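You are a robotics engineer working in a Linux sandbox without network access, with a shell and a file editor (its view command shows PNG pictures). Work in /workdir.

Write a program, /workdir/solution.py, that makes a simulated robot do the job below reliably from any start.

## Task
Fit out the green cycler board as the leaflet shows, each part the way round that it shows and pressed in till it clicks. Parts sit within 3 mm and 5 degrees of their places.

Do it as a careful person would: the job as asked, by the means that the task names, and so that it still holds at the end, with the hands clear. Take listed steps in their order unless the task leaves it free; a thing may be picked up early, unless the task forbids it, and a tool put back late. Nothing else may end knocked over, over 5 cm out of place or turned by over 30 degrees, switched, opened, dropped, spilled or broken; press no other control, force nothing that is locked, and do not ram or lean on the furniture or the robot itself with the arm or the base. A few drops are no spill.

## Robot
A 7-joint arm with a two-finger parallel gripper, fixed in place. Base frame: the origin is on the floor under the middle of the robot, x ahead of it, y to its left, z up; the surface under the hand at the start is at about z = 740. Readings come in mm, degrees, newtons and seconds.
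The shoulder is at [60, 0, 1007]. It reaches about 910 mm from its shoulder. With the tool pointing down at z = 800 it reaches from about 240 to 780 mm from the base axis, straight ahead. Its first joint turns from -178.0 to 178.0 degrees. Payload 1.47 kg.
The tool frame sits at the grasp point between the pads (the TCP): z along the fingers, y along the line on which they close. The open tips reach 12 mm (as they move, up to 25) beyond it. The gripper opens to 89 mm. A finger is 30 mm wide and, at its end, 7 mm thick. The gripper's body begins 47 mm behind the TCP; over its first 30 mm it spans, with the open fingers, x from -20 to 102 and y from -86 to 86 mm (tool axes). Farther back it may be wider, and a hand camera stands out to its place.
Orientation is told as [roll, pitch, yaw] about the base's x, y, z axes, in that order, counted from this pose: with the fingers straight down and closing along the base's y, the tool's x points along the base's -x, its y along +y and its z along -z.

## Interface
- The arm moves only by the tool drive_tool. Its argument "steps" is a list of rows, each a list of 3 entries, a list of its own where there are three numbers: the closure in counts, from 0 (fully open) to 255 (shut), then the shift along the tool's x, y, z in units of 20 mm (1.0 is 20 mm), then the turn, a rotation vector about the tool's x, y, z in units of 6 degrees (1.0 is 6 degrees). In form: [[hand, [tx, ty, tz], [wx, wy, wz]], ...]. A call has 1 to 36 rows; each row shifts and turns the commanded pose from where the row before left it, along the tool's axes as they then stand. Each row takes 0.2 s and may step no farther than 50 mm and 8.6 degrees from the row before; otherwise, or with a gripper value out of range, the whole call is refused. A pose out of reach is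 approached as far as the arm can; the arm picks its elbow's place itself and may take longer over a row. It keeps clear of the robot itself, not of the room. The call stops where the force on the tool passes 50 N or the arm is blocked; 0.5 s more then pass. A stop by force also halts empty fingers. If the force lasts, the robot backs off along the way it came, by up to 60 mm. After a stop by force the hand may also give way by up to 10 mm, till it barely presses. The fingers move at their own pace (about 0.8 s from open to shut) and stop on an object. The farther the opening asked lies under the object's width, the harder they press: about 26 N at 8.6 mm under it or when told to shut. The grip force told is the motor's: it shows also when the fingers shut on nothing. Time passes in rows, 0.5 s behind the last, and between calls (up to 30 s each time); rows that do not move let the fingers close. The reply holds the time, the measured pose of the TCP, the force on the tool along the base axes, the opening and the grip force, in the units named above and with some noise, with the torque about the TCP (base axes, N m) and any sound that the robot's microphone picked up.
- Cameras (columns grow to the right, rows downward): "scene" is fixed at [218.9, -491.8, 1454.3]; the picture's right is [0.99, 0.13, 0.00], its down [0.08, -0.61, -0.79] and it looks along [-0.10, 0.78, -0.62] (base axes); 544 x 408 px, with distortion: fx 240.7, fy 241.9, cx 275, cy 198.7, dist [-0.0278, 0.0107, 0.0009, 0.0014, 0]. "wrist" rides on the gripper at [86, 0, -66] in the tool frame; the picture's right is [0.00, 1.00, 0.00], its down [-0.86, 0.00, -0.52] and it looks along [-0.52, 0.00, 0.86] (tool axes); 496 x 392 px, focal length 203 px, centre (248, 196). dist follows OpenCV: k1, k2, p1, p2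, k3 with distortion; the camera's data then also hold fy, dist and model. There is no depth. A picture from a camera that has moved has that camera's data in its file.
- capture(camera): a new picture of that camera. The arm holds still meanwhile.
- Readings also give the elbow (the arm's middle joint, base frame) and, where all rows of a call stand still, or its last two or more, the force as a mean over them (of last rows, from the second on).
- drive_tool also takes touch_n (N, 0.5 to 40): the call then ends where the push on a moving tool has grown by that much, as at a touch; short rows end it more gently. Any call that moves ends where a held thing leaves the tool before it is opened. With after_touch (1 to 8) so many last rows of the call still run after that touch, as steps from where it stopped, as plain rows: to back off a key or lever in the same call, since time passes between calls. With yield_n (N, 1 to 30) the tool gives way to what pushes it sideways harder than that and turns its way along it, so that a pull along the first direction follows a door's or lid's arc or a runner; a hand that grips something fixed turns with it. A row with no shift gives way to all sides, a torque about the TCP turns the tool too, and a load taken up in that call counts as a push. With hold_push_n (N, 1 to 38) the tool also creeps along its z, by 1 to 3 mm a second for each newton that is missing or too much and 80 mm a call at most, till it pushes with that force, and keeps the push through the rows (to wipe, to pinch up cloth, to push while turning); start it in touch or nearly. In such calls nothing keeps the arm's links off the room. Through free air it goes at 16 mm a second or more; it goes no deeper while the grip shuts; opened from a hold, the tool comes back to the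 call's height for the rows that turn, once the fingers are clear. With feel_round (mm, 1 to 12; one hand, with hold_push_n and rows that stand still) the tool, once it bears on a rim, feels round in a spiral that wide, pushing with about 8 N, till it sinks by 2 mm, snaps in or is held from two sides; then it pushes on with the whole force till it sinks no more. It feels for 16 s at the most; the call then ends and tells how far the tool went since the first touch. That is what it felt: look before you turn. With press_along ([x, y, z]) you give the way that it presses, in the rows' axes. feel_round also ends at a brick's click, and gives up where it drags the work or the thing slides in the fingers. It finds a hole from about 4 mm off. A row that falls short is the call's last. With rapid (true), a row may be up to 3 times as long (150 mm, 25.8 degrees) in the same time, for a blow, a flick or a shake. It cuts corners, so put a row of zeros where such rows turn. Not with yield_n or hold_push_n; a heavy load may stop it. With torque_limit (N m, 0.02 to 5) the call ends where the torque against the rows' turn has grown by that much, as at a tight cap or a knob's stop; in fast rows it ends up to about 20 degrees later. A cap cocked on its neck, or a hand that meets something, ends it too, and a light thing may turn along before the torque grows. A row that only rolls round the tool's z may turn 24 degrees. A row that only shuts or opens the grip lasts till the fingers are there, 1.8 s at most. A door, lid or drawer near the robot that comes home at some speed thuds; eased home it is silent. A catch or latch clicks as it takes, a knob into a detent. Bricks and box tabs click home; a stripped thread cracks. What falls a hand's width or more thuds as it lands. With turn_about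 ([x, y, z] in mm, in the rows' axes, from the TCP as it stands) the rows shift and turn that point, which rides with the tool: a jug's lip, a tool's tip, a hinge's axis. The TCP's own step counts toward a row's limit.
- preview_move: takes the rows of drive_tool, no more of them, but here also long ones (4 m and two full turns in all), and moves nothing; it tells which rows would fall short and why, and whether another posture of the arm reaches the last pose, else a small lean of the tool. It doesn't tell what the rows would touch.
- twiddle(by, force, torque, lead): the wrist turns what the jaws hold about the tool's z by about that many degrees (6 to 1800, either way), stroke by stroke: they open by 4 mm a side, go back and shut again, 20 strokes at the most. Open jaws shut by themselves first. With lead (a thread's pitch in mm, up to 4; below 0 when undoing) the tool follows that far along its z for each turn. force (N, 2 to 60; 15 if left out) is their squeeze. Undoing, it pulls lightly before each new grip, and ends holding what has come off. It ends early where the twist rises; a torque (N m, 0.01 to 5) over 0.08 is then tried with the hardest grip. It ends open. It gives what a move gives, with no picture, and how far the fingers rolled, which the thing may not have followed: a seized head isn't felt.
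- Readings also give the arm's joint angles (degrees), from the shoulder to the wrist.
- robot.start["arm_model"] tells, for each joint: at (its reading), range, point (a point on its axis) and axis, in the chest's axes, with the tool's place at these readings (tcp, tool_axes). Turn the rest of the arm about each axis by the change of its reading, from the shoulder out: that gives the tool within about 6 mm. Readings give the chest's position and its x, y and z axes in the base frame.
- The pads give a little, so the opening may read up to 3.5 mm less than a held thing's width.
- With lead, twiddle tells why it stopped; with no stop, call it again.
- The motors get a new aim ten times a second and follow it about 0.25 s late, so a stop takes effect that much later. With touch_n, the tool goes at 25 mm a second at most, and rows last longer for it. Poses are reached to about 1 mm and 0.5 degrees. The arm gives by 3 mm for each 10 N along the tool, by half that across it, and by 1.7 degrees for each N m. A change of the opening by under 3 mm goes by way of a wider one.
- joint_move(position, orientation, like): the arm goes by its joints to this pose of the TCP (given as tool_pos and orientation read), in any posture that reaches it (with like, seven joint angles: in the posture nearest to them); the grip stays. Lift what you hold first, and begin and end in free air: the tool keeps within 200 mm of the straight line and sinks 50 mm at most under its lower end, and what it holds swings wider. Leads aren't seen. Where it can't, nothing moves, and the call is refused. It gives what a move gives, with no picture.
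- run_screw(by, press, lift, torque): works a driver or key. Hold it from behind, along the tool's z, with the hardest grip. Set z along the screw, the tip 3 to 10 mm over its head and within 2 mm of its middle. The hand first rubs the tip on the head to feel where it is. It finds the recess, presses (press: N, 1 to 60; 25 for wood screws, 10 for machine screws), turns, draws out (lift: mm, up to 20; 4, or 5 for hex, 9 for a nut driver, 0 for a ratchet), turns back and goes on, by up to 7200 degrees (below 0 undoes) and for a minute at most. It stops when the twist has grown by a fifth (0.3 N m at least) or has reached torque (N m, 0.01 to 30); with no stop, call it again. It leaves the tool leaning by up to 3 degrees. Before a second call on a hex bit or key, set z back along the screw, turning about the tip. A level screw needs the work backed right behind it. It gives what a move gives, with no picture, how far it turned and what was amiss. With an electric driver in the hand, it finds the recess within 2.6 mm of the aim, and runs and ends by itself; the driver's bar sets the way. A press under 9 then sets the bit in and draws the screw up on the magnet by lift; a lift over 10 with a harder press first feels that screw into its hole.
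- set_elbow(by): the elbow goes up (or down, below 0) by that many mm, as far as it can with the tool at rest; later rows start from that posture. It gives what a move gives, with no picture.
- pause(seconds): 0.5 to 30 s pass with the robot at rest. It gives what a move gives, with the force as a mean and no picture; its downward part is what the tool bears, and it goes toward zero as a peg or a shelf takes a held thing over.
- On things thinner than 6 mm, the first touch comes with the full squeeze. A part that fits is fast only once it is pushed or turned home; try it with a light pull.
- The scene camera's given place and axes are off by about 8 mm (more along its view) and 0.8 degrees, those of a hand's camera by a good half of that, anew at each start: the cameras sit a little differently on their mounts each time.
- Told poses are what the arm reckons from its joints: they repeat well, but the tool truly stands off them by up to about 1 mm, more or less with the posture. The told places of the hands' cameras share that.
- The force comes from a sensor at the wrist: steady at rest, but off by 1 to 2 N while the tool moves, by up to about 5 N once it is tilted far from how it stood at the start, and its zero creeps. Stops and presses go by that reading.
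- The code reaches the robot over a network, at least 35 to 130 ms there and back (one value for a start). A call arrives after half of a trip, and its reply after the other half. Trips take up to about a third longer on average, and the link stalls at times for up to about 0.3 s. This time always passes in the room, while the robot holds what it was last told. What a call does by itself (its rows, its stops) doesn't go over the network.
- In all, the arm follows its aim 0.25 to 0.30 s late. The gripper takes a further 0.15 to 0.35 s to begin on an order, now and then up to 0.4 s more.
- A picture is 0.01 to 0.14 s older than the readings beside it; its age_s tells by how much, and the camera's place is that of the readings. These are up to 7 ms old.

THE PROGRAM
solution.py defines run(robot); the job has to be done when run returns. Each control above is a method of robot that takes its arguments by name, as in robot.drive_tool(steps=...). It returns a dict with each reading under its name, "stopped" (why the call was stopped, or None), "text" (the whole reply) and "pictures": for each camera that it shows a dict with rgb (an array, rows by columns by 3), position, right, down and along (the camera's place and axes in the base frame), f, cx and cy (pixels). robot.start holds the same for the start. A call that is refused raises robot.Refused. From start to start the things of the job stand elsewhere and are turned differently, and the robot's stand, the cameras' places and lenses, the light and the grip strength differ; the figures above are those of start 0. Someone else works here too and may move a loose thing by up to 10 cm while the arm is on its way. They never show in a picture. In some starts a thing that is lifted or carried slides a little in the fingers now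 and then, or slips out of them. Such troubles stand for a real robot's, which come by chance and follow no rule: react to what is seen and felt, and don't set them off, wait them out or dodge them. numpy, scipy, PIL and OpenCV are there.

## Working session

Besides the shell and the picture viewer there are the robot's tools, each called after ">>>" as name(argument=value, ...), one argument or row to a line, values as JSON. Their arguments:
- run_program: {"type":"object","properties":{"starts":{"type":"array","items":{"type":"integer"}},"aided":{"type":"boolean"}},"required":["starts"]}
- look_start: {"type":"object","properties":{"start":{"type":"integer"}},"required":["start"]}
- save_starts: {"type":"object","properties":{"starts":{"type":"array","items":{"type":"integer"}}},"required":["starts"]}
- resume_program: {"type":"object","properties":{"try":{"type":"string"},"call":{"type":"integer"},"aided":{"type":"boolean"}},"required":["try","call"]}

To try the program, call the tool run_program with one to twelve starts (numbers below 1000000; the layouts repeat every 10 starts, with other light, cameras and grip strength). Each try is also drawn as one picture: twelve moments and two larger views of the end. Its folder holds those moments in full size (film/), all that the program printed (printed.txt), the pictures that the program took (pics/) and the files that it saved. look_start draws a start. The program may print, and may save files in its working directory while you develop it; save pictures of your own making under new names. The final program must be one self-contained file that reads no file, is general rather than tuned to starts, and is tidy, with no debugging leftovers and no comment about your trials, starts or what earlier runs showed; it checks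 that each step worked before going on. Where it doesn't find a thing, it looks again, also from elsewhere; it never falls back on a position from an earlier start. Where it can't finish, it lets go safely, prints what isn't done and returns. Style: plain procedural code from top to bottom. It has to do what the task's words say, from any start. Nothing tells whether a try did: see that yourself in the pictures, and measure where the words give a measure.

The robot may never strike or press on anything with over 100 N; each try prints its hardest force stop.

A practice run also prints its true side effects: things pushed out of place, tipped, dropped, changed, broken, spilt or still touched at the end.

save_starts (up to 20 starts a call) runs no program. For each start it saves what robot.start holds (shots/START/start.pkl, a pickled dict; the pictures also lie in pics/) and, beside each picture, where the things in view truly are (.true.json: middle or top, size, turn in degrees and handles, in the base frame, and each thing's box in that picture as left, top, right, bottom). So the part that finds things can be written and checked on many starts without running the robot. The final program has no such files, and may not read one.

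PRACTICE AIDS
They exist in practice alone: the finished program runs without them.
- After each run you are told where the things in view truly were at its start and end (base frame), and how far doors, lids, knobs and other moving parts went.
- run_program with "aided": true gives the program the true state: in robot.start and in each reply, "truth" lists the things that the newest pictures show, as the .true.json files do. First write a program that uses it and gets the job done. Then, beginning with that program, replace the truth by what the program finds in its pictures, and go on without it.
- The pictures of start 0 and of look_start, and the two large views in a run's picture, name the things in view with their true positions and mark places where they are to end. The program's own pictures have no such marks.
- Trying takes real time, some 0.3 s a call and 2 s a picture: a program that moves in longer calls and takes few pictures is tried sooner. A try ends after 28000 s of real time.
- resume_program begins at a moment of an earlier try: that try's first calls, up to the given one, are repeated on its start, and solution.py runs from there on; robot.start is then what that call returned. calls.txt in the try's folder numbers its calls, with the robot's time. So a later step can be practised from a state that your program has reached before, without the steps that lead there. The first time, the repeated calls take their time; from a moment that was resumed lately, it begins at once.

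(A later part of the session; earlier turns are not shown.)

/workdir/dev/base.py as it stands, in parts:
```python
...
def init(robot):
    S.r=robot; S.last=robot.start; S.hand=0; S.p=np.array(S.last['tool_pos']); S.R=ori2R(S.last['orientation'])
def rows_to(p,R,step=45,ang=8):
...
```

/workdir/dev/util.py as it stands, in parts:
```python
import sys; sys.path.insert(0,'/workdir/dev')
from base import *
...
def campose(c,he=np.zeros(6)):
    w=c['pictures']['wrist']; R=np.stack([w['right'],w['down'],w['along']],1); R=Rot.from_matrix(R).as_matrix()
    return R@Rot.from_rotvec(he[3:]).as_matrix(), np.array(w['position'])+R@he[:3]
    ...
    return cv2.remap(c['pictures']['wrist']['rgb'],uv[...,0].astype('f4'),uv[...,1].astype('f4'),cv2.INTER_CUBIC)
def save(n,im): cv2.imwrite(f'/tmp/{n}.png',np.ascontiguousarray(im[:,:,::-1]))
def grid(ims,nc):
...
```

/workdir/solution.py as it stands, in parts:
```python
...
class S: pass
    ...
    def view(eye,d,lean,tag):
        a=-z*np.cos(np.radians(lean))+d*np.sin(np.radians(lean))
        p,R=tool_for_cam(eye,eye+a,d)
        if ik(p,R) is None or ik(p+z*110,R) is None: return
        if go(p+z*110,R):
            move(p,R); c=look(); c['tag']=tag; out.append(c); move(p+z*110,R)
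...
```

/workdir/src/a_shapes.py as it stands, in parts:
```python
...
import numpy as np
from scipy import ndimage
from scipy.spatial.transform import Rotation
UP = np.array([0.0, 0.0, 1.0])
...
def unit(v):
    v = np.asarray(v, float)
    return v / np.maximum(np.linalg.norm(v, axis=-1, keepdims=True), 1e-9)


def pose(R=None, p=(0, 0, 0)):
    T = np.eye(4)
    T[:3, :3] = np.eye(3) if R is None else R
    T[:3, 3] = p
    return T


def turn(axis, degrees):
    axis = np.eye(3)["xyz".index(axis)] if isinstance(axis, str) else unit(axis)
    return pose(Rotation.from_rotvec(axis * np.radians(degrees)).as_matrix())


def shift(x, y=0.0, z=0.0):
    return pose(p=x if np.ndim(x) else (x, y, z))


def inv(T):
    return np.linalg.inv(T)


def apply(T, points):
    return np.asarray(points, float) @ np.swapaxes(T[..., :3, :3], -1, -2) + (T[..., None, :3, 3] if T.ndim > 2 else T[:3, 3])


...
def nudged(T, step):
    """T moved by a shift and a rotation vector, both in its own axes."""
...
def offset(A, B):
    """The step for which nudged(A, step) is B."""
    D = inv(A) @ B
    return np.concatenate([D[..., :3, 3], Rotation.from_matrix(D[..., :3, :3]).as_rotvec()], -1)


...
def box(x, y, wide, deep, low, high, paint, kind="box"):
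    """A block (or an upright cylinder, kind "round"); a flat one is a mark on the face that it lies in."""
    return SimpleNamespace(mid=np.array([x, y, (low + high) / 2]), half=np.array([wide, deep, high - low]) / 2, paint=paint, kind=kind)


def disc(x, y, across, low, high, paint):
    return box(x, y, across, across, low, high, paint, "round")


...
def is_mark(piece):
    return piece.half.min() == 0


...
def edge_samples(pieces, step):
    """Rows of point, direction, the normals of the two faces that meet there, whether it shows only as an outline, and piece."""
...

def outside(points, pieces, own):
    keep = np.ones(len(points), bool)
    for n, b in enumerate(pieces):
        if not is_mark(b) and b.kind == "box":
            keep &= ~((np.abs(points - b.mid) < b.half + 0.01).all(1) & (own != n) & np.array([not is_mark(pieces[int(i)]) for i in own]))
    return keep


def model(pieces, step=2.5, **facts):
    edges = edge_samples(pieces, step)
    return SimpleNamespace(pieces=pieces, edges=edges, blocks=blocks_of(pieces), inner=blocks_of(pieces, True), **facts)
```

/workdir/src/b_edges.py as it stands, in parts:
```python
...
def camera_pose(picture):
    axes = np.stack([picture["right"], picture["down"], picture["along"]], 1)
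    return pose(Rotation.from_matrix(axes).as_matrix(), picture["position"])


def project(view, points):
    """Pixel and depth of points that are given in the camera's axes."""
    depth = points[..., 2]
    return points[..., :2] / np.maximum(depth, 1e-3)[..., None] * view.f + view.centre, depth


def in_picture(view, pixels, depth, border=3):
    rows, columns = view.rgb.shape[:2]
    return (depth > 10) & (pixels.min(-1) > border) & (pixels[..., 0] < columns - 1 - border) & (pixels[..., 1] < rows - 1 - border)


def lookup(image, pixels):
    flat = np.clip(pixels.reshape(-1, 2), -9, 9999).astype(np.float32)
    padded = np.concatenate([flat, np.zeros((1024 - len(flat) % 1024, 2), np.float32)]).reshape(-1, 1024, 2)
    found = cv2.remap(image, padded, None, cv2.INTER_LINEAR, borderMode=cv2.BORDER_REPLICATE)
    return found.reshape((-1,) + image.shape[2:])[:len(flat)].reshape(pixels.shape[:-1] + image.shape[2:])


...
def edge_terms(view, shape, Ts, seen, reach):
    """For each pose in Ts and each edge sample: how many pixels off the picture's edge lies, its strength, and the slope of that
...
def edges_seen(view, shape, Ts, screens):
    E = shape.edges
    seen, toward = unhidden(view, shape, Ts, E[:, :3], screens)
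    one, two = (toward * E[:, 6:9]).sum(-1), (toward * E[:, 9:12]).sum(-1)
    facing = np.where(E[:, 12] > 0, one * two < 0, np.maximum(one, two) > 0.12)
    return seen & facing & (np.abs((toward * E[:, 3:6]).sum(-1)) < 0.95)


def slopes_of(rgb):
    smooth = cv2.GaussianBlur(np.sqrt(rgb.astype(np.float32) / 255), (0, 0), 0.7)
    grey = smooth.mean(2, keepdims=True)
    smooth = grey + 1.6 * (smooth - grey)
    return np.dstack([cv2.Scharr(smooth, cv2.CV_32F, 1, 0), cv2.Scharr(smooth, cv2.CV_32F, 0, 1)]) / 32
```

```bash
cd /workdir; python3 - <<'EOF'
import re
s=open('src/a_shapes.py').read()
a=s.index('def outside('); b=s.index('def model(')
open('src/a_shapes.py','w').write(s[:a]+s[b:])
EOF
cat > src/c_hand.py <<'EOF'


# ---------------------------------------------------------------- the hand

def fingertip(opening):
    """How far the tips reach beyond the TCP: the fingers swing on 55 mm links."""
    return np.sqrt(55 ** 2 - (opening / 2 - 9) ** 2) - 29.9


def finger_hulls(opening):
    """Corner points, in the tool's frame, of convex pieces that make up the fingers, their links and the gripper's body."""
    y, z = opening / 2, fingertip(opening)
    outlines = [(15.5, [(y, z), (y + 7, z), (y + 7, z - 40), (y, z - 40)]),
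                (9, [(y + 7, z - 3), (y + 33, z - 58), (y + 26, z - 68), (y + 2, z - 44)]),
                (18, [(y + 3, z - 44), (y + 14, z - 38), (y + 34, z - 60), (42, -95), (12, -76)])]
    hulls = [np.array([(x, side * a, b) for x in (-wide, wide) for a, b in outline]) for side in (1, -1) for wide, outline in outlines]
    return hulls + [np.array([(x, a, b) for x in (-w, w) for a in (-d, d)]) for w, d, b in ((21, 36, -47),)]


def hand_depths(view, opening):
    """A depth picture of the hand, to tell what it hides."""
    depths = np.full(view.rgb.shape[:2], 1e6, np.float32)
    to_camera = inv(view.cam) @ view.tool
    for hull in finger_hulls(opening):
        pixel, depth = project(view, apply(to_camera, hull))
        outline = cv2.convexHull(np.int32(pixel.round()))
        if len(hull) == 4:
            depths[max(outline[..., 1].min(), 0):] = 1
        else:
            cv2.fillConvexPoly(depths, outline, float(depth.max()))
    return cv2.erode(depths, np.ones((9, 9), np.uint8))
EOF
cat > dev/build.sh <<'EOF'
#!/bin/bash
cd /workdir; cat src/*.py > dev/sol.py
EOF
chmod +x dev/build.sh; dev/build.sh
cat > dev/off.py <<'EOF'
import sys,pickle,time; sys.path.insert(0,'/workdir/dev')
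from sol import *
import sol
np.set_printoptions(precision=2,suppress=True,linewidth=170)
def save(n,im): cv2.imwrite(f'/tmp/{n}.png',np.ascontiguousarray(im[:,:,::-1]))
def grid(ims,nc):
    ims=list(ims)
    while len(ims)%nc: ims.append(ims[0]*0)
    return np.vstack([np.hstack(ims[i:i+nc]) for i in range(0,len(ims),nc)])
def gam(im,g=.7): return (255*(im/255.)**g).astype('u1')
def tool_of(st): return pose(Rotation.from_euler('xyz',st['orientation'],degrees=True).as_matrix()@np.diag([-1.,1,-1]),st['tool_pos'])
def mkview(c,he=np.eye(4)):
    w=c['pictures']['wrist']; st=c.get('state',c)
    v=SimpleNamespace(rgb=w['rgb'],f=w['f'],centre=np.array([w['cx'],w['cy']])-.5,told=camera_pose(w),tool=tool_of(st),opening=st['opening'],tag=c.get('tag'),truth=c.get('truth'))
    v.cam=v.told@he; v.slopes=slopes_of(v.rgb); v.hand=hand_depths(v,v.opening); return v
def zoomv(v,P,half=26,n=260,items=(),screens=()):
    t=v.cam[:3,3]; a=unit(P-t); r=unit(np.cross(a,[1e-3,0,1.])); d=np.cross(a,r); dist=np.linalg.norm(P-t)
    g=(np.arange(n)+.5-n/2)/n*2*half; X,Y=np.meshgrid(g,g)
    uv,dd=project(v,apply(inv(v.cam),P+X[...,None]*r+Y[...,None]*d))
    im=gam(cv2.remap(v.rgb,uv[...,0].astype('f4'),uv[...,1].astype('f4'),cv2.INTER_CUBIC))
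    for sh,T in items:
        s=edges_seen(v,sh,T[None],screens)[0]; Q=apply(T,sh.edges[s,:3])-t
        xy=np.c_[Q@r,Q@d]/(Q@a)[:,None]*dist/(2*half)*n+n/2-.5
        for p in xy: cv2.circle(im,tuple(int(k) for k in np.round(p*4)),4,(255,0,255),-1,cv2.LINE_AA,2)
    return im
EOF
cat > dev/dims.py <<'EOF'
from off import *
import json,os
def board(p):
    P=[box(p['pcx'],p['pcy'],p['pw'],p['pd'],14.4,16,'pcb'),box(p['plx'],p['ply'],p['plw'],p['pld'],0,p['plh'],'steel')]
    for i in range(4):
        x=-125+p['pitch']*i
        P+=[box(x,p['ry'],p['rw'],p['rw'],16,p['rh'],'black'),box(x,p['fy'],p['fw'],p['fd'],16,p['fh'],'black'),box(x,-55,p['tw'],p['td'],16,p['th'],'white')]
        P+=[box(x+s*p['rsx'],p['ry']+p['rsy'],2,7.5,p['rh'],p['rh'],'hole') for s in(1,-1)]+[box(x,p['ry']+p['rsy2'],7.5,2,p['rh'],p['rh'],'hole')]
        P+=[box(x+s*p['fsx'],p['fy'],p['fsw'],p['fsd'],p['fh'],p['fh'],'hole') for s in(1,-1)]
        P+=[box(x,-55+p['thy'],p['thw'],p['thd'],p['th'],p['th'],'hole')]
    P+=[box(p['cx'],p['cy'],p['cw'],p['cd'],16,p['ch'],'black'),box(p['dx'],p['dy'],p['dw'],p['dd'],16,p['dh'],'white'),box(p['dx'],p['dy']+p['dsy'],p['dsw'],p['dsd'],p['dh'],p['dh'],'hole')]
    P+=[box(p['cx']+a*p['chx'],p['cy']+b*p['chy'],p['chw'],p['chw'],p['ch'],p['ch'],'hole') for a,b in((-1,0),(1,1),(1,-1))]
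    for x in (p['k1'],p['k2']): P+=[box(x,p['ky'],p['kw'],p['kw'],16,p['kh'],'steel'),disc(x,p['ky'],p['sd'],p['kh'],p['sh'],'steel')]
    return P
pb=dict(pcx=0,pcy=0,pw=320,pd=165,plx=0,ply=0,plw=338,pld=184,plh=4,pitch=50,ry=45,rw=31,rh=24.5,fy=-8,fw=36,fd=16,fh=24.5,tw=26,td=18.5,th=24.5,rsx=8,rsy=-3,rsy2=9.3,fsx=8.5,fsw=10,fsd=2.5,thy=0,thw=18.5,thd=7.5,cx=105,cy=47,cw=58,cd=36,ch=24.5,dx=105,dy=-6,dw=50,dd=20,dh=24.5,dsy=0,dsw=33,dsd=3,chx=22,chy=8,chw=3,k1=80,k2=130,ky=-53,kw=16,kh=24,sd=6,sh=34)
def joint(builders,params,inst,runs,iters,reach=lambda it:3,fixed=(),psig=3.):
    # inst: [name,T,run,[views]]
    names=[(b,k) for b in params for k in params[b] if (b,k) not in fixed]; views=[]
    for i in inst:
        for v in i[3]:
            if not any(v is w for w in views): views.append(v); v.run=i[2]; v.idx=len(views)-1; v.err=getattr(v,'err',np.zeros(6))
    p0={n:params[n[0]][n[1]] for n in names}
    oi=len(names); oh=oi+6*len(inst); rl=list(runs); ov=oh+6*len(rl); N=ov+6*len(views)
    for it in range(iters):
        H=np.zeros((N,N)); g=np.zeros(N); M={};D={}; res=[]
        for b in builders:
            M[b]=model(builders[b](params[b]),step=2.); D[b]=[]
            for n,(bb,k) in enumerate(names):
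                if bb!=b: continue
                for h in (1e-3,-1e-3):
                    e=edge_samples(builders[b]({**params[b],k:params[b][k]+h}),2.)
                    if e.shape==M[b].edges.shape: D[b].append((n,(e[:,:3]-M[b].edges[:,:3])/h)); break
        for v in views: v.cam=nudged(v.told@runs[v.run],v.err)
        for j,(b,T,run,vs) in enumerate(inst):
            for v in vs:
                seen=edges_seen(v,M[b],T[None],[])
                if not seen.any(): continue
                t=edge_terms(v,M[b],T[None],seen,reach(it)); w=t.weight**2/(1+(t.distance/(.2*reach(it)))**2)**2
                J=np.hstack([np.stack([(t.slope[:,:3]*d[t.sample]).sum(1) for n,d in D[b]],1) if D[b] else np.zeros((len(w),0)),t.slope,t.camera_slope,t.camera_slope])
                idx=np.r_[[n for n,d in D[b]],oi+6*j+np.arange(6),oh+6*rl.index(run)+np.arange(6),ov+6*v.idx+np.arange(6)].astype(int)
                H[np.ix_(idx,idx)]+=J.T@(J*w[:,None]); g[idx]+=J.T@(w*t.distance); res.append(t.distance[t.weight>.5])
        for n,k in enumerate(names): H[n,n]+=1/psig**2; g[n]+=(p0[k]-params[k[0]][k[1]])/psig**2
        sv=np.array([.4,.4,.4,.0015,.0015,.0015])
        for v in views:
            i=ov+6*v.idx+np.arange(6); H[i,i]+=1/sv**2; g[i]-=v.err/sv**2
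        for r in rl:
            i=oh+6*rl.index(r)+np.arange(6); s=np.array([5,5,5,.02,.02,.02]); H[i,i]+=1/s**2; g[i]-=offset(np.eye(4),runs[r])/s**2
        for j,ii in enumerate(inst):
            if ii[0]=='board':
                i=oi+6*j+2; H[i,i]+=ZW; g[i]+=(740-ii[1][2,3])*ZW
        x=np.linalg.solve(H+1e-6*np.eye(N),g)
        for n,k in enumerate(names): params[k[0]][k[1]]+=x[n]
        for j,i in enumerate(inst): i[1]=nudged(i[1],x[oi+6*j:oi+6*j+6])
        for j,r in enumerate(rl): runs[r]=nudged(runs[r],x[oh+6*j:oh+6*j+6])
        for v in views: v.err=v.err+x[ov+6*v.idx:ov+6*v.idx+6]
    for v in views: v.cam=nudged(v.told@runs[v.run],v.err)
    print('median',np.median(np.abs(np.concatenate(res))),'view err rms',np.sqrt(np.mean([v.err**2 for v in views],0))*[1,1,1,57,57,57])
    return M
ZW=100
def bpose(u,v,yaw=0): return turn('z',-45)@shift(u,v,740)@turn('z',yaw)
if __name__=='__main__':
    he=nudged(np.eye(4),np.load('/tmp/he10b.npy')); runs={10:he}
    V=[mkview(c,he) for c in pickle.load(open('runs/003_start10/out.pkl','rb'))]
    inst=[['board',bpose(134.35-28,487.9+1.5),10,V]]
    params={'board':pb}
    M=joint({'board':board},params,inst,runs,14,reach=lambda it:5 if it<6 else 2)
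    print({k:round(float(v),2) for k,v in pb.items()}); print(offset(bpose(0,0),inst[0][1])*[1,1,1,57.3,57.3,57.3],offset(np.eye(4),runs[10])*[1,1,1,57.3,57.3,57.3])
    pickle.dump(pb,open('/tmp/pb.pkl','wb'))
    ims=[]
    for v in (V[5],V[14]):
        im=cv2.resize(gam(v.rgb),None,fx=2,fy=2,interpolation=cv2.INTER_CUBIC); s=edges_seen(v,M['board'],inst[0][1][None],[])[0]
        px,_=project(v,apply(inv(v.cam)@inst[0][1],M['board'].edges[s,:3]))
        for p in px*2+.5: im[int(round(p[1])),int(round(p[0]))]=(255,0,255)
        for h in finger_hulls(v.opening):
            px,_=project(v,apply(inv(v.told@runs[10])@v.tool,h)); cv2.polylines(im,[cv2.convexHull(np.int32(px*2+1))],True,(0,255,255))
        ims.append(im)
    save('a',grid(ims,2))
EOF
python3 dev/dims.py
```

```text
median 0.21013135999720342 view err rms [0.09 0.1  0.09 0.02 0.02 0.01]
{'pcx': 0.54, 'pcy': 0.08, 'pw': 317.27, 'pd': 165.79, 'plx': 0.74, 'ply': 0.23, 'plw': 333.8, 'pld': 181.56, 'plh': 0.32, 'pitch': 50.02, 'ry': 45.0, 'rw': 30.72, 'rh': 27.24, 'fy': -8.0, 'fw': 35.71, 'fd': 14.66, 'fh': 28.41, 'tw': 25.98, 'td': 17.94, 'th': 25.55, 'rsx': 7.9, 'rsy': -3.0, 'rsy2': 8.87, 'fsx': 8.54, 'fsw': 9.1, 'fsd': 2.76, 'thy': 0.0, 'thw': 18.51, 'thd': 7.96, 'cx': 105.04, 'cy': 47.01, 'cw': 57.78, 'cd': 35.78, 'ch': 24.14, 'dx': 105.12, 'dy': -5.96, 'dw': 50.08, 'dd': 20.02, 'dh': 24.33, 'dsy': -0.09, 'dsw': 32.91, 'dsd': 3.35, 'chx': 22.01, 'chy': 7.98, 'chw': 2.81, 'k1': 80.08, 'k2': 130.12, 'ky': -53.02, 'kw': 15.94, 'kh': 23.44, 'sd': 5.55, 'sh': 34.09}
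[106.26 489.46   0.     0.14   0.01   0.02] [-2.04 -0.83  1.51 -0.15  0.46 -0.36]
```

View /tmp/a.png

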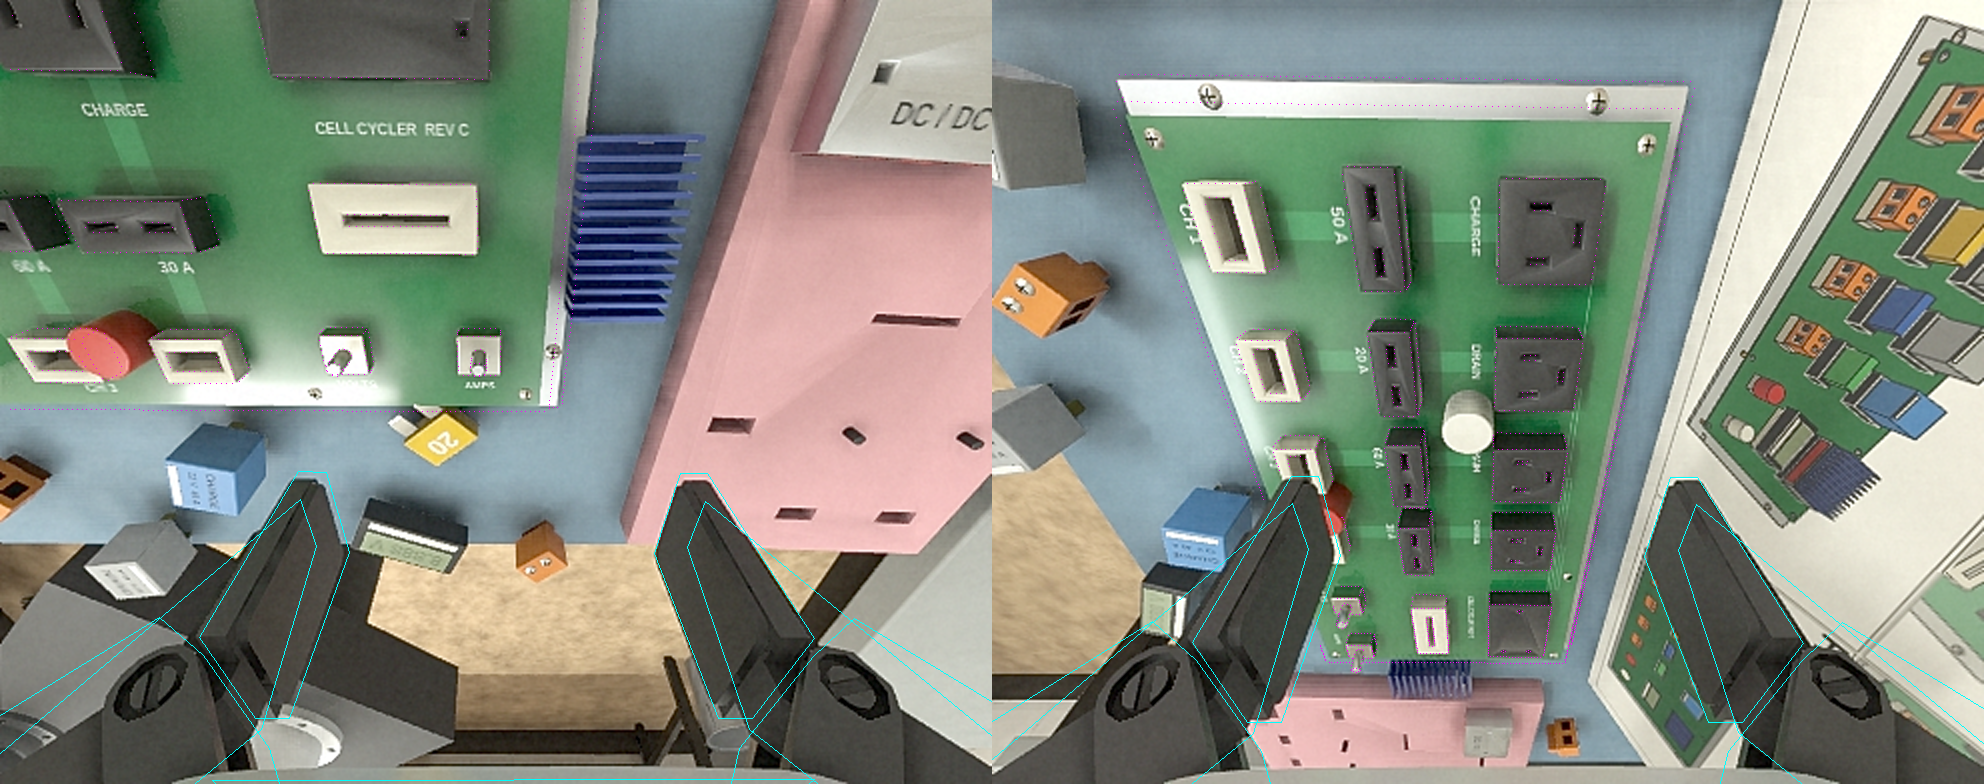

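```bash
cd /workdir; cat >> src/b_edges.py <<'EOF'


def refine(views, shape, Ts, screens, reaches, prior=None):
    """Moves each pose until the shape's edges lie on those in the views. prior is a pose and the weights of a step from it."""
    damping = np.diag([0.05] * 3 + [8.0] * 3)
    for n, reach in enumerate(reaches):
        if n % 3 == 0:
            seen = [edges_seen(view, shape, Ts, screens) for view in views]
        H, g = np.tile(damping * reach, (len(Ts), 1, 1)), np.zeros((len(Ts), 6))
        for view, mask in zip(views, seen):
            if mask.any():
                t = edge_terms(view, shape, Ts, mask, reach)
                weighted = t.slope * (t.weight ** 2 / (1 + (t.distance / (0.4 * reach)) ** 2) ** 2)[:, None]
                present, first = np.unique(t.which, return_index=True)
                H[present] += np.add.reduceat(weighted[:, :, None] * t.slope[:, None], first)
                g[present] += np.add.reduceat(weighted * t.distance[:, None], first)
        if prior is not None:
            H += prior[1]
            g += offset(Ts, prior[0]) @ prior[1]
        Ts = nudged(Ts, np.linalg.solve(H, g[..., None])[..., 0])
    return Ts


def edge_support(views, shape, Ts, screens):
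    """For each pose, how many of its edge samples are borne out by the views, and how many should show."""
    found, count = np.zeros(len(Ts)), np.zeros(len(Ts))
    for view in views:
        seen = edges_seen(view, shape, Ts, screens)
        if seen.any():
            t = edge_terms(view, shape, Ts, seen, 2)
            found += np.bincount(t.which, np.minimum(1, 1.5 * t.weight) * np.exp(-0.5 * (t.distance / 0.6) ** 2), len(Ts))
            count += seen.sum(1)
    return found, count
EOF
dev/build.sh; cat > dev/dims2.py <<'EOF'
from dims import *
pb=pickle.load(open('/tmp/pb.pkl','rb')); pb['plh']=2
def relay(p): return [box(0,0,p['w'],p['w'],0,p['h'],'b'),box(0,p['sy'],p['sw'],p['sd'],p['h'],p['h'],'w')]+[box(s*8,-3,p['t'],p['bw'],-p['l'],0,'g') for s in(1,-1)]+[box(0,9,p['bw'],p['t'],-p['l'],0,'g')]
def fuse(p): return [box(0,0,p['w'],p['d'],0,p['h'],'b')]+[box(s*p['bx'],0,p['bw'],p['t'],-p['l'],0,'g') for s in(1,-1)]
def term(p): return [box(0,0,p['w'],p['d'],0,p['h'],'b'),box(0,p['py'],p['pw'],p['pd'],-p['l'],0,'b')]+[box(s*p['hx'],-p['d']/2,p['hw'],0,p['h0'],p['h1'],'k') for s in(1,-1)]+[disc(s*p['sx'],p['sy'],p['sd'],p['h'],p['h'],'s') for s in(1,-1)]
def conv(p): return [box(0,0,p['w'],p['d'],0,p['h'],'b'),box(0,-p['d']/2,p['rw'],0,p['r0'],p['r1'],'r')]+[box(s*p['hx'],p['hy'],p['hw'],p['hw'],p['h'],p['h'],'k') for s in(1,-1)]
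def disp(p): return [box(0,0,p['w'],p['d'],0,p['h'],'b'),box(0,p['ly'],p['lw'],p['ld'],p['h'],p['h'],'l'),box(0,p['sy'],p['sw'],p['sd'],p['h'],p['h'],'w')]
def knob(p): return [disc(0,0,p['d'],0,p['h'],'b')]
def sink(p): return [box(0,0,p['w'],p['d'],0,p['b'],'b')]+[box((i-5.5)*p['pitch'],0,p['t'],p['d'],p['b'],p['h'],'b') for i in range(12)]
B=dict(board=board,relay=relay,fuse=fuse,term=term,conv=conv,disp=disp,knob=knob,sink=sink)
P=dict(board=pb,relay=dict(w=27,h=26,sy=-10,sw=22,sd=3.5,t=1.4,bw=6.3,l=10),fuse=dict(w=29,d=9,h=21,bx=8.5,bw=8,t=1.6,l=11),
 term=dict(w=22,d=17,h=17,py=0,pw=18,pd=7,l=8,hx=5,hw=6.5,h0=3.5,h1=11,sx=5,sy=3,sd=6),conv=dict(w=58,d=36,h=13,rw=50,r0=2,r1=11,hx=19,hy=0,hw=4),
 disp=dict(w=56,d=26,h=14,ly=3,lw=48,ld=15,sy=-9,sw=48,sd=4),knob=dict(d=20,h=17),sink=dict(w=56,d=34,b=4,pitch=4.95,t=1.5,h=17))
mid=dict(relay=8,fuse=5,term=4.5,conv=3,disp=3.5,knob=8.5,sink=5.5)
runs={};inst=[]
rng=np.random.default_rng(0)
for s,tg in ((9,[('relay',(375,136,753),90),('conv',(442,105,754),11),('disp',(517,59,754),39),('knob',(577,91,750),90),('term',(307,194,753),0),('fuse',(254,248,744),90),('term',(658,-108,748),90)]),(7,[('conv',(443,64,750),0),('term',(359,152,751),90),('relay',(128,459,758),0),('relay',(110,354,758),0),('sink',(672,-79,753),None)])):
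    V=[mkview(c) for c in pickle.load(open(f'runs/005_start{s}/out.pkl','rb'))]
    runs[s]=np.eye(4); ib=['board',bpose(156.3,489.5),s,[v for v in V if v.tag==-1]]
    joint({'board':board},{'board':pb},[ib],runs,16,reach=lambda it:10 if it<6 else 5 if it<10 else 2,fixed=[('board',k) for k in pb])
    print(offset(bpose(0,0),ib[1])*[1,1,1,57.3,57.3,57.3],offset(np.eye(4),runs[s])*[1,1,1,57.3,57.3,57.3]); inst.append(ib)
    for v in V: v.cam=v.told@runs[s]; v.hand=hand_depths(v,v.opening)
    for i,(k,c,tilt) in enumerate(tg):
        vs=[v for v in V if v.tag==i]; M=model(B[k](P[k]),3.5)
        if tilt is None: tilt=[t['tilt'] for t in vs[0].truth if t['name']=='heat sink'][0]
        if tilt==0: Ts=[turn('z',a) for a in range(0,360,10)]
        else: Ts=[turn('z',a)@turn('x',tilt)@turn('z',b) for a in range(0,360,15) for b in (range(0,360,90) if tilt==90 else range(-a,360-a,15))]
        Ts=shift(np.array(c,float))@np.array(Ts)@shift(0,0,-mid[k])
        if len(Ts)>100:
            Ts=refine(vs[::2],M,Ts,[],[8,8]); f,n=edge_support(vs[::2],M,Ts,[]); Ts=Ts[np.argsort(-f/n)[:60]]
        Ts=refine(vs,M,Ts,[],[8,8,6,4,3,2]); f,n=edge_support(vs,M,Ts,[]); T=Ts[np.argmax(f/n)]
        print(k,(f/n).max().round(2),apply(T,[0,0,mid[k]])-c); inst.append([k,T,s,vs])
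M=joint(B,P,inst,runs,14,reach=lambda it:5 if it<6 else 2,fixed=[('board',k) for k in pb])
for k in P:
    if k!='board': print(k,{a:round(float(b),1) for a,b in P[k].items()})
ims=[]
for k,T,s,vs in inst:
    if k!='board':
        print(k,apply(T,[0,0,0]),T[:3,2]); ims+=[zoomv(v,apply(T,[0,0,mid[k]]),half=36 if k in('conv','disp','sink') else 24,items=[(M[k],T)]) for v in (vs[1],vs[4])]
save('a',grid(ims,6)); pickle.dump(([(k,T,s) for k,T,s,vs in inst],runs),open('dev/inst.pkl','wb'))
EOF
time python3 dev/dims2.py
```

```text
median 0.35805103813585193 view err rms [0.03 0.12 0.21 0.02 0.01 0.01]
[157.86 489.28  -0.01   0.08  -0.09  -0.21] [ 1.02  0.5  -4.56 -0.38 -0.12  0.1 ]
relay 0.45 [ 0.35 -0.65  0.15]
conv 0.65 [-0.08 -0.68 -0.04]
disp 0.39 [-0.21 -1.03  0.04]
knob 0.58 [ 0.82 -0.87 -0.29]
term 0.55 [ 0.53 -1.45  0.08]
fuse 0.54 [-0.44 -1.16  0.21]
term 0.47 [-0.12 -1.48  0.36]
median 0.5730112697536708 view err rms [0.08 0.4  0.21 0.07 0.04 0.09]
[157.63 489.44  -0.01   0.18   0.66   0.48] [-1.17  3.35  1.39  0.46 -0.29 -0.48]
conv 0.2 [ 0.31 -0.46 -1.13]
term 0.18 [-0.1  -0.38 -0.46]
relay 0.18 [ 0.36  0.07 -0.39]
relay 0.17 [0.25 0.25 0.16]
sink 0.26 [-0.18  0.19 -0.19]
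median 0.4144260853330741 view err rms [0.11 0.12 0.07 0.01 0.01 0.02]
relay {'w': 26.9, 'h': 26.4, 'sy': -10.4, 'sw': 22.2, 'sd': 3.5, 't': 0.9, 'bw': 6.9, 'l': 9.9}
fuse {'w': 28.9, 'd': 10.3, 'h': 20.7, 'bx': 8.5, 'bw': 8.4, 't': 4.1, 'l': 11.3}
term {'w': 21.6, 'd': 16.6, 'h': 17.6, 'py': 0.3, 'pw': 18.9, 'pd': 5.9, 'l': 8.4, 'hx': 5.0, 'hw': 6.2, 'h0': 3.8, 'h1': 12.3, 'sx': 5.2, 'sy': 3.2, 'sd': 5.7}
conv {'w': 59.4, 'd': 36.8, 'h': 13.8, 'rw': 51.0, 'r0': 4.4, 'r1': 13.8, 'hx': 20.0, 'hy': 0.4, 'hw': 4.0}
disp {'w': 58.3, 'd': 26.4, 'h': 14.1, 'ly': 2.7, 'lw': 51.3, 'ld': 15.3, 'sy': -9.8, 'sw': 48.3, 'sd': 4.6}
knob {'d': 20.4, 'h': 17.0}
sink {'w': 55.9, 'd': 34.0, 'b': 3.6, 'pitch': 4.9, 't': 1.7, 'h': 16.0}
relay [383.1  137.78 753.58] [-0.95 -0.3  -0.03]
conv [442.45 104.86 750.17] [-0.14 -0.13  0.98]
disp [516.03  59.57 751.  ] [-0.03 -0.63  0.77]
knob [584.81  85.5  750.02] [-0.83  0.55 -0.01]
term [307.49 192.48 748.36] [-0. -0.  1.]
fuse [251.05 242.95 743.58] [0.55 0.84 0.  ]
term [ 655.77 -105.54  748.77] [ 0.45 -0.89  0.01]
conv [442.89  63.28 744.72] [-0.01 -0.01  1.  ]
term [362.91 154.28 751.16] [-0.85 -0.53  0.  ]
relay [128.44 459.33 749.58] [-0.04 -0.02  1.  ]
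relay [110.58 354.81 750.27] [-0.02 -0.03  1.  ]
sink [669.57 -77.33 749.56] [ 0.47 -0.28  0.83]
real	0m16.586s
user	0m16.098s
sys	0m1.085s
```

View /tmp/a.png

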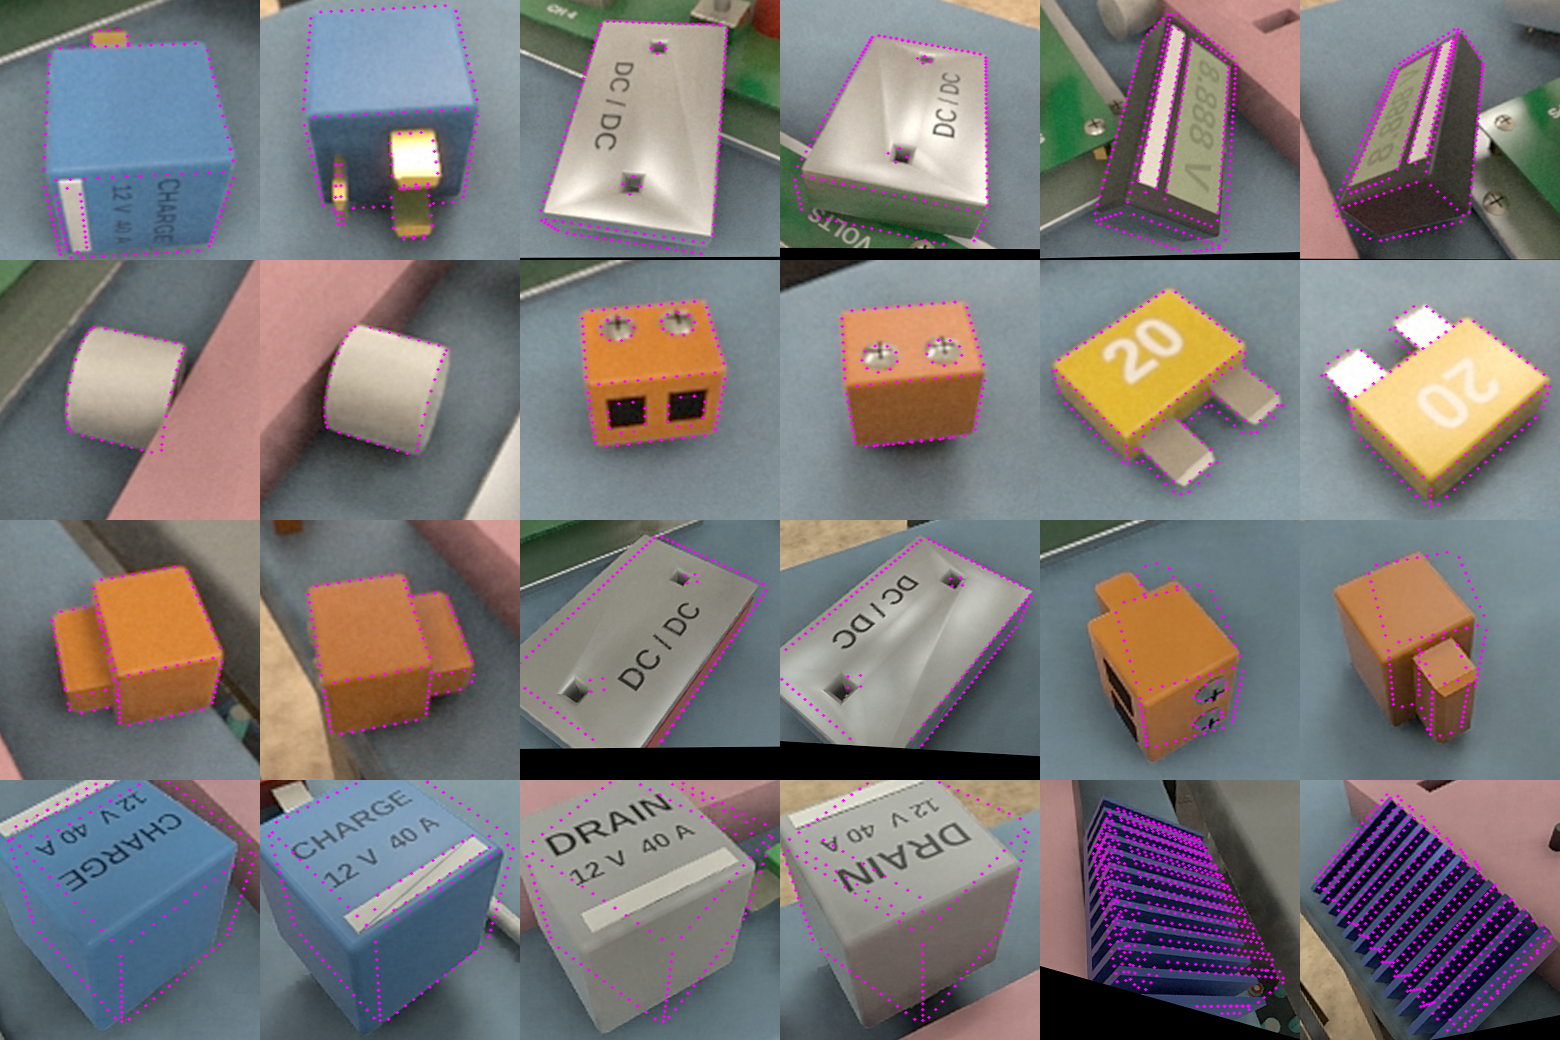

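```bash
cd /workdir; cat > src/d_board.py <<'EOF'


# ---------------------------------------------------------------- the board

COLUMNS = (-125, -75, -25, 25)


def board_pieces():
    pieces = [box(0.5, 0, 317, 166, 14.4, 16, "board"), box(0.5, 0, 333, 182, 0, 2, "steel")]
    for x in COLUMNS:
        pieces += [box(x, 45, 31, 31, 16, 27, "black"), box(x, -8, 36, 15, 16, 28, "black"), box(x, -55, 26, 18, 16, 25.3, "white"),
                   box(x, -55, 18.5, 8, 25.3, 25.3, "black"), box(x, 54, 7.5, 2, 27, 27, "black")]
        pieces += [box(x + 8 * s, 42, 2, 7.5, 27, 27, "black") for s in (1, -1)]
        pieces += [box(x + 8.5 * s, -8, 9.2, 2.7, 28, 28, "black") for s in (1, -1)]
    pieces += [box(105, 47, 58, 36, 16, 24, "black"), box(105, -6, 50, 20, 16, 24.2, "white"), box(105, -6, 33, 3.3, 24.2, 24.2, "black")]
    for x in (80, 130):
        pieces += [box(x, -53, 16, 16, 16, 23.2, "steel"), disc(x, -53, 5.7, 23.2, 34, "steel")]
    return pieces


BOARD = model(board_pieces(), 3)
ROUGH_BOARD = model([b for b in board_pieces() if not is_mark(b) and b.kind == "box"], 7)


def from_above(view, points, image):
    """What a picture shows at these places in the room, and whether it shows them at all."""
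    local = apply(inv(view.cam), points)
    if view.lens is not None:
        r2 = ((local[..., :2] / np.maximum(local[..., 2:], 1e-3)) ** 2).sum(-1, keepdims=True).clip(0, 4)
        local[..., :2] *= 1 + view.lens[0] * r2 + view.lens[1] * r2 ** 2
    pixel, depth = project(view, local)
    return lookup(image, pixel), in_picture(view, pixel, depth) & (lookup(view.hand, pixel) >= depth)


def search_board(views, height, middle, span, cell):
    """The board's rough pose from its pattern of green, black and white, and the share of that pattern that was seen."""
    grid = np.arange(-span, span + 1, cell, dtype=float)
    points = np.dstack([*np.meshgrid(grid + middle[0], grid + middle[1]), np.full((len(grid),) * 2, height + 22.0)])
    total, count = np.zeros(points.shape[:2] + (2,), np.float32), np.zeros(points.shape[:2], np.float32)
    for view in views:
        rgb = np.log(view.rgb.astype(np.float32) + 8)
        green = np.clip((rgb[..., 1] - np.maximum(rgb[..., 0], rgb[..., 2]) - 0.16) / 0.1, -1, 1)
        light = np.clip((rgb.mean(2) - np.median(rgb.mean(2)) + 0.3) / 0.4, -1, 1) * (1 - green) / 2
        found, seen = from_above(view, points, np.dstack([green, light]))
        total += found * seen[..., None]
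        count += seen
    total /= np.maximum(count, 1)[..., None]
    local = np.arange(-int(205 / cell), int(205 / cell) + 1) * float(cell)
    x, y = np.meshgrid(local, local)
    best = (-1, None)
    for yaw in np.arange(0, 360, 3.0):
        u, v = apply(turn("z", -yaw), np.dstack([x, y, 0 * x])).transpose(2, 0, 1)[:2]
        pattern = np.zeros(x.shape + (2,), np.float32)
        pattern[(abs(u) < 182) & (abs(v) < 105), 0] = -1
        for b in ROUGH_BOARD.pieces[:1] + ROUGH_BOARD.pieces[2:]:
            inside = (abs(u - b.mid[0]) < b.half[0]) & (abs(v - b.mid[1]) < b.half[1])
            pattern[inside] = {"board": (1, 0), "black": (-1.5, -1.5)}.get(b.paint, (-1.5, 2))
        score = sum(cv2.filter2D(total[..., k], -1, pattern[..., k], borderType=cv2.BORDER_CONSTANT) for k in (0, 1)) / np.abs(pattern).sum()
        if score.max() > best[0]:
            row, column = np.unravel_index(score.argmax(), score.shape)
            best = (float(score.max()), shift(points[row, column] - 22 * UP) @ turn("z", yaw))
    return best[1], best[0]


def board_in_view(view, rough):
    """The board's pose by one picture alone, and the share of its edges that the picture bears out."""
    rough, _ = search_board([view], rough[2, 3], rough[:2, 3], 240, 3)
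    toward = unit(view.cam[:3, 3] - rough[:3, 3])
    Ts = np.array([shift(toward * d) @ rough @ shift(x, y) for d in (-14, -7, 0, 7, 14) for x, y in ((0, 0), (4, 0), (-4, 0), (0, 4), (0, -4))])
    Ts = refine([view], ROUGH_BOARD, Ts, [], [9, 9, 7, 5, 4, 3])
    found, count = edge_support([view], ROUGH_BOARD, Ts, [])
    Ts = refine([view], BOARD, Ts[[np.argmax(found)]], [], [3, 2, 2])
    found, count = edge_support([view], BOARD, Ts, [])
    return Ts[0], found[0] / max(count[0], 200)


def calibrate(views, boards, height):
    """The board's level pose, and the correction to the hand camera's told place, that agree with the board's pose in each view."""
    corners = np.array([(x, y, 22) for x in (-140, 140) for y in (-65, 65)], float)
    seen = [apply(inv(view.cam) @ T, corners) for view, T in zip(views, boards)]

    def unpack(x):
        return shift(x[:3]) @ turn("z", x[3]), nudged(np.eye(4), x[4:])

    def misfit(x):
        board, mount = unpack(x)
        gaps = [(apply(view.told @ mount, points) - apply(board, corners)).ravel() for view, points in zip(views, seen)]
        return np.concatenate(gaps + [x[4:7] / 20, x[7:] * 3, [(x[2] - height) / 5]])

    first = np.r_[boards[0][:3, 3], np.degrees(np.arctan2(boards[0][1, 0], boards[0][0, 0])), np.zeros(6)]
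    board, mount = unpack(least_squares(misfit, first, loss="soft_l1", x_scale=[1] * 7 + [0.005] * 3).x)
    free = [0, 1, 2, 5, 6, 7, 8, 9, 10, 11]
    for reach in (4, 3, 3, 2, 2, 2):
        H, g = np.eye(12) * 0.02, np.zeros(12)
        for view in views:
            view.cam = view.told @ mount
            t = edge_terms(view, BOARD, board[None], edges_seen(view, BOARD, board[None], []), reach)
            J = np.hstack([t.slope, t.camera_slope])
            weighted = J * (t.weight ** 2 / (1 + (t.distance / (0.4 * reach)) ** 2) ** 2)[:, None]
            H += weighted.T @ J
            g += weighted.T @ t.distance
        step = np.zeros(12)
        step[free] = np.linalg.solve(H[np.ix_(free, free)], g[free])
        board, mount = nudged(board, step[:6]), nudged(mount, step[6:])
    return board, mount
EOF
sed -i 's/^from scipy import ndimage$/from scipy import ndimage\nfrom scipy.optimize import least_squares/' src/a_shapes.py; dev/build.sh
sed -i "s/v.cam=v.told@he;/v.lens=None; v.cam=v.told@he;/" dev/off.py
cat >> dev/off.py <<'EOF'
def mkscene(c):
    w=c['pictures']['scene']; return SimpleNamespace(rgb=w['rgb'],f=w['f'],centre=np.array([w['cx'],w['cy']])-.5,cam=camera_pose(w),lens=w.get('dist'),hand=np.full(w['rgb'].shape[:2],1e6,'f4'))
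def bpose(u,v,yaw=0): return turn('z',-45)@shift(u,v,740)@turn('z',yaw)
def show6(A,B): return offset(A,B)*[1,1,1,57.3,57.3,57.3]
def calib(V,rough):
    r=[board_in_view(v,rough) for v in V]; ok=[i for i,x in enumerate(r) if x[1]>.25]
    b,m=calibrate([V[i] for i in ok],[r[i][0] for i in ok],740); return b,m,np.array([x[1] for x in r])
EOF
cat > /tmp/e.py <<'EOF'
import sys; sys.path.insert(0,'/workdir/dev')
from off import *
for i in range(20):
    s=pickle.load(open(f'shots/{i}/start.pkl','rb')); t=time.time()
    T,q=search_board([mkview(s),mkscene(s)],740,(300,0),900,5)
    print(i,show6(bpose(0,0),T)[[0,1,5]],round(q,2),round(time.time()-t,1),end=' | ')
cal={}
for s in (9,7):
    V=[mkview(c) for c in pickle.load(open(f'runs/005_start{s}/out.pkl','rb'))[:4]]; t=time.time()
    b,m,q=calib(V,bpose(150,480)); print('\n',show6(bpose(0,0),b),show6(np.eye(4),m),q,time.time()-t); cal[s]=(b,m)
for s in range(20,30):
    o=pickle.load(open(f'runs/004_start{s}/out.pkl','rb'));T,q=search_board([mkview(o[0]),mkscene(o[0])],740,(300,0),900,5)
    V=[mkview(o[i]) for i in (3,4,8,9,12)]
    b,m,q=calib(V,T); print(s,show6(bpose(0,0),b),show6(np.eye(4),m),q); cal[s]=(b,m)
pickle.dump(cal,open('dev/cal.pkl','wb'))
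EOF
python3 /tmp/e.py
```

```text
0 [106.07 494.97  -0.  ] 0.49 1.0 | 1 [155.56 537.4   -0.  ] 0.7 1.0 | 2 [159.1  548.01  -0.  ] 0.44 1.0 | 3 [307.59 491.44  -0.  ] 0.71 0.9 | 4 [162.63 480.83  -0.  ] 0.46 0.9 | 5 [205.06 530.33  -0.  ] 0.61 0.9 | 6 [261.63 487.9   -0.  ] 0.53 0.9 | 7 [152.03 491.44  -0.  ] 0.63 0.9 | 8 [162.63 544.47  -0.  ] 0.48 0.9 | 9 [159.1  491.44  -0.  ] 0.59 0.9 | 10 [109.6  491.44  -0.  ] 0.55 0.9 | 11 [148.49 530.33  -0.  ] 0.58 0.9 | 12 [155.56 544.47  -0.  ] 0.56 0.9 | 13 [311.13 494.97  -0.  ] 0.63 0.9 | 14 [162.63 494.97  -0.  ] 0.34 0.9 | 15 [201.53 540.94  -0.  ] 0.54 0.9 | 16 [265.17 512.65  -0.  ] 0.39 0.9 | 17 [162.63 473.76  -3.  ] 0.55 0.9 | 18 [159.1  533.87  -0.  ] 0.47 0.9 | 19 [152.03 491.44  -0.  ] 0.61 0.9 | 
 [157.89 489.24  -0.29   0.     0.    -0.16] [ 0.79  0.21 -4.14 -0.37 -0.04  0.07] [0.57 0.46 0.58 0.56] 3.017400026321411

 [156.77 490.35   0.22   0.     0.    -0.12] [-5.32  2.63  5.37  0.32  0.23  0.16] [0.59 0.47 0.59 0.6 ] 2.8771727085113525
20 [104.8  490.64 -16.63   0.     0.    -0.07] [ 1.5  -1.35 -1.08  0.89 -0.06 -0.26] [0.6  0.58 0.59 0.54 0.61]
21 [156.83 541.53  -9.02   0.     0.     0.05] [-0.15  0.45  7.96  0.58 -0.69 -0.96] [0.5  0.48 0.55 0.48 0.54]
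22 [155.59 540.72  -0.13   0.     0.    -0.02] [15.3   2.44 -1.99  0.64 -1.72 -0.42] [0.54 0.58 0.55 0.51 0.62]
23 [310.47 489.81   0.06   0.     0.     0.11] [  5.47  -2.4  -11.24   0.11  -0.84  -0.05] [0.6  0.6  0.6  0.58 0.62]
24 [154.34 489.2   -7.76   0.     0.     0.04] [-2.09  3.72 -5.83  0.96  0.2  -0.06] [0.53 0.64 0.61 0.55 0.59]
25 [207.1  540.53  -6.15   0.     0.     0.08] [ 8.19  1.62 -1.49  0.96 -1.09 -0.05] [0.58 0.62 0.57 0.54 0.63]
26 [258.47 489.76 -12.75   0.     0.     0.12] [ 3.71  0.88 -0.36  0.72  0.18  0.04] [0.64 0.57 0.58 0.56 0.59]
27 [156.86 489.48  -4.96   0.     0.    -0.05] [ 2.93  2.11 10.74  0.08 -0.25 -0.02] [0.56 0.59 0.58 0.55 0.56]
28 [157.   541.74 -14.66   0.     0.    -0.03] [ 3.21 -6.47 -1.03  0.05 -0.27  0.29] [0.45 0.47 0.47 0.44 0.5 ]
29 [156.92 488.6   -5.84   0.     0.    -0.01] [ 4.95 -0.63 -2.17  0.74 -0.08 -0.24] [0.5  0.59 0.53 0.57 0.57]
```

```bash
cd /workdir; python3 - <<'EOF'
s=open('src/d_board.py').read()
s=s.replace("""        H, g = np.eye(12) * 0.02, np.zeros(12)
""","""        H, g = np.eye(12) * 0.02, np.zeros(12)
        H[2, 2], g[2] = HEIGHT_TRUST, HEIGHT_TRUST * (height - board[2, 3])
""").replace("COLUMNS = (-125, -75, -25, 25)\n","COLUMNS = (-125, -75, -25, 25)\nHEIGHT_TRUST = 5\n")
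open('src/d_board.py','w').write(s)
s=open('dev/dims2.py').read()
s=s.replace("runs[s]=np.eye(4); ib=['board',bpose(156.3,489.5),s","cal=pickle.load(open('dev/cal.pkl','rb')); runs[s]=cal[s][1]; ib=['board',cal[s][0],s")
s=s.replace("16,reach=lambda it:10 if it<6 else 5 if it<10 else 2","3,reach=lambda it:2")
s=s.replace("disp=dict(w=56,d=26,h=14,","disp=dict(w=56,d=26,h=12.5,").replace("sy=-9,sw=48,sd=4)","sy=-9.5,sw=48,sd=4)").replace("fixed=[('board',k) for k in pb])\nfor k in P","fixed=[('board',k) for k in pb]+[('fuse','t'),('fuse','d'),('disp','w'),('disp','d'),('conv','w'),('conv','d')])\nfor k in P")
s=s.replace("f,n=edge_support(vs,M,Ts,[]); T=","Ts=refine(vs,M,np.array([T@shift(rng.normal(size=3)*1.2) for T in Ts[np.argsort(-np.divide(*edge_support(vs,M,Ts,[])))[:4]] for _ in range(8)]),[],[4,4,3,2,2]); f,n=edge_support(vs,M,Ts,[]); T=")
open('dev/dims2.py','w').write(s)
s=open('/tmp/e.py').read()
s=s[:s.index('for i in range(20)')]+s[s.index('cal={}'):].replace("for s in range(20,30):","sol.HEIGHT_TRUST=1e4\nfor s in range(20,30):").replace("; print(s,","; 0 and print(s,")
open('/tmp/e.py','w').write(s)
EOF
dev/build.sh; python3 /tmp/e.py;  python3 dev/dims2.py | grep -v '^median'
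```

```text
 [157.89 489.24  -0.23   0.     0.    -0.16] [ 0.79  0.23 -4.19 -0.37 -0.04  0.07] [0.57 0.46 0.58 0.56] 3.2778842449188232

 [156.77 490.36   0.19   0.     0.    -0.12] [-5.32  2.61  5.4   0.32  0.23  0.16] [0.59 0.47 0.59 0.6 ] 3.2543556690216064
[157.89 489.22  -0.01  -0.05  -0.08  -0.14] [ 0.77  0.4  -4.4  -0.38 -0.03  0.06]
relay 0.46 [ 0.26 -0.61  0.02]
conv 0.64 [-0.12 -0.72 -0.15]
disp 0.34 [-0.22 -0.91  0.01]
knob 0.63 [ 0.8  -0.83 -0.33]
term 0.56 [ 0.53 -1.46 -0.01]
fuse 0.55 [-0.4  -1.13 -0.02]
term 0.46 [-0.13 -1.38  0.34]
[156.73 490.43   0.     0.14  -0.06  -0.07] [-5.3   2.55  5.47  0.31  0.24  0.11]
conv 0.56 [-0.03  0.72 -0.87]
term 0.49 [-0.17  0.38 -1.14]
relay 0.44 [ 0.2   0.72 -0.99]
relay 0.47 [-0.15  0.66 -0.81]
sink 0.55 [-0.21  0.76 -0.67]
relay {'w': 26.6, 'h': 25.6, 'sy': -10.4, 'sw': 22.3, 'sd': 3.3, 't': 0.7, 'bw': 6.8, 'l': 10.4}
fuse {'w': 29.3, 'd': 9.0, 'h': 21.4, 'bx': 8.8, 'bw': 8.6, 't': 1.6, 'l': 10.7}
term {'w': 21.5, 'd': 16.7, 'h': 17.6, 'py': 0.1, 'pw': 18.3, 'pd': 6.9, 'l': 8.0, 'hx': 5.0, 'hw': 6.1, 'h0': 1.0, 'h1': 11.3, 'sx': 5.1, 'sy': 3.2, 'sd': 5.6}
conv {'w': 58.0, 'd': 36.0, 'h': 12.7, 'rw': 50.8, 'r0': 0.3, 'r1': 10.4, 'hx': 19.8, 'hy': 0.1, 'hw': 4.3}
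disp {'w': 56.0, 'd': 26.0, 'h': 13.4, 'ly': 3.2, 'lw': 48.6, 'ld': 15.6, 'sy': -9.4, 'sw': 48.3, 'sd': 4.5}
knob {'d': 20.2, 'h': 16.9}
sink {'w': 56.5, 'd': 34.0, 'b': 3.1, 'pitch': 5.0, 't': 1.8, 'h': 16.1}
relay [382.68 137.6  754.19] [-0.95 -0.31 -0.02]
conv [442.35 104.94 752.13] [-0.14 -0.13  0.98]
disp [516.74  60.59 751.72] [-0.08 -0.66  0.74]
knob [584.78  85.55 750.64] [-0.83  0.55 -0.01]
term [307.48 192.46 748.8 ] [-0. -0.  1.]
fuse [250.77 242.68 744.49] [ 0.55  0.84 -0.01]
term [ 655.71 -105.44  749.36] [ 0.45 -0.89  0.  ]
conv [442.98  64.7  746.82] [-0. -0.  1.]
term [362.02 155.99 750.56] [-0.66 -0.75 -0.01]
relay [128.59 459.76 749.67] [-0.02 -0.01  1.  ]
relay [110.01 354.9  749.86] [-0.01  0.    1.  ]
sink [670.15 -76.46 748.54] [ 0.35 -0.4   0.85]
```

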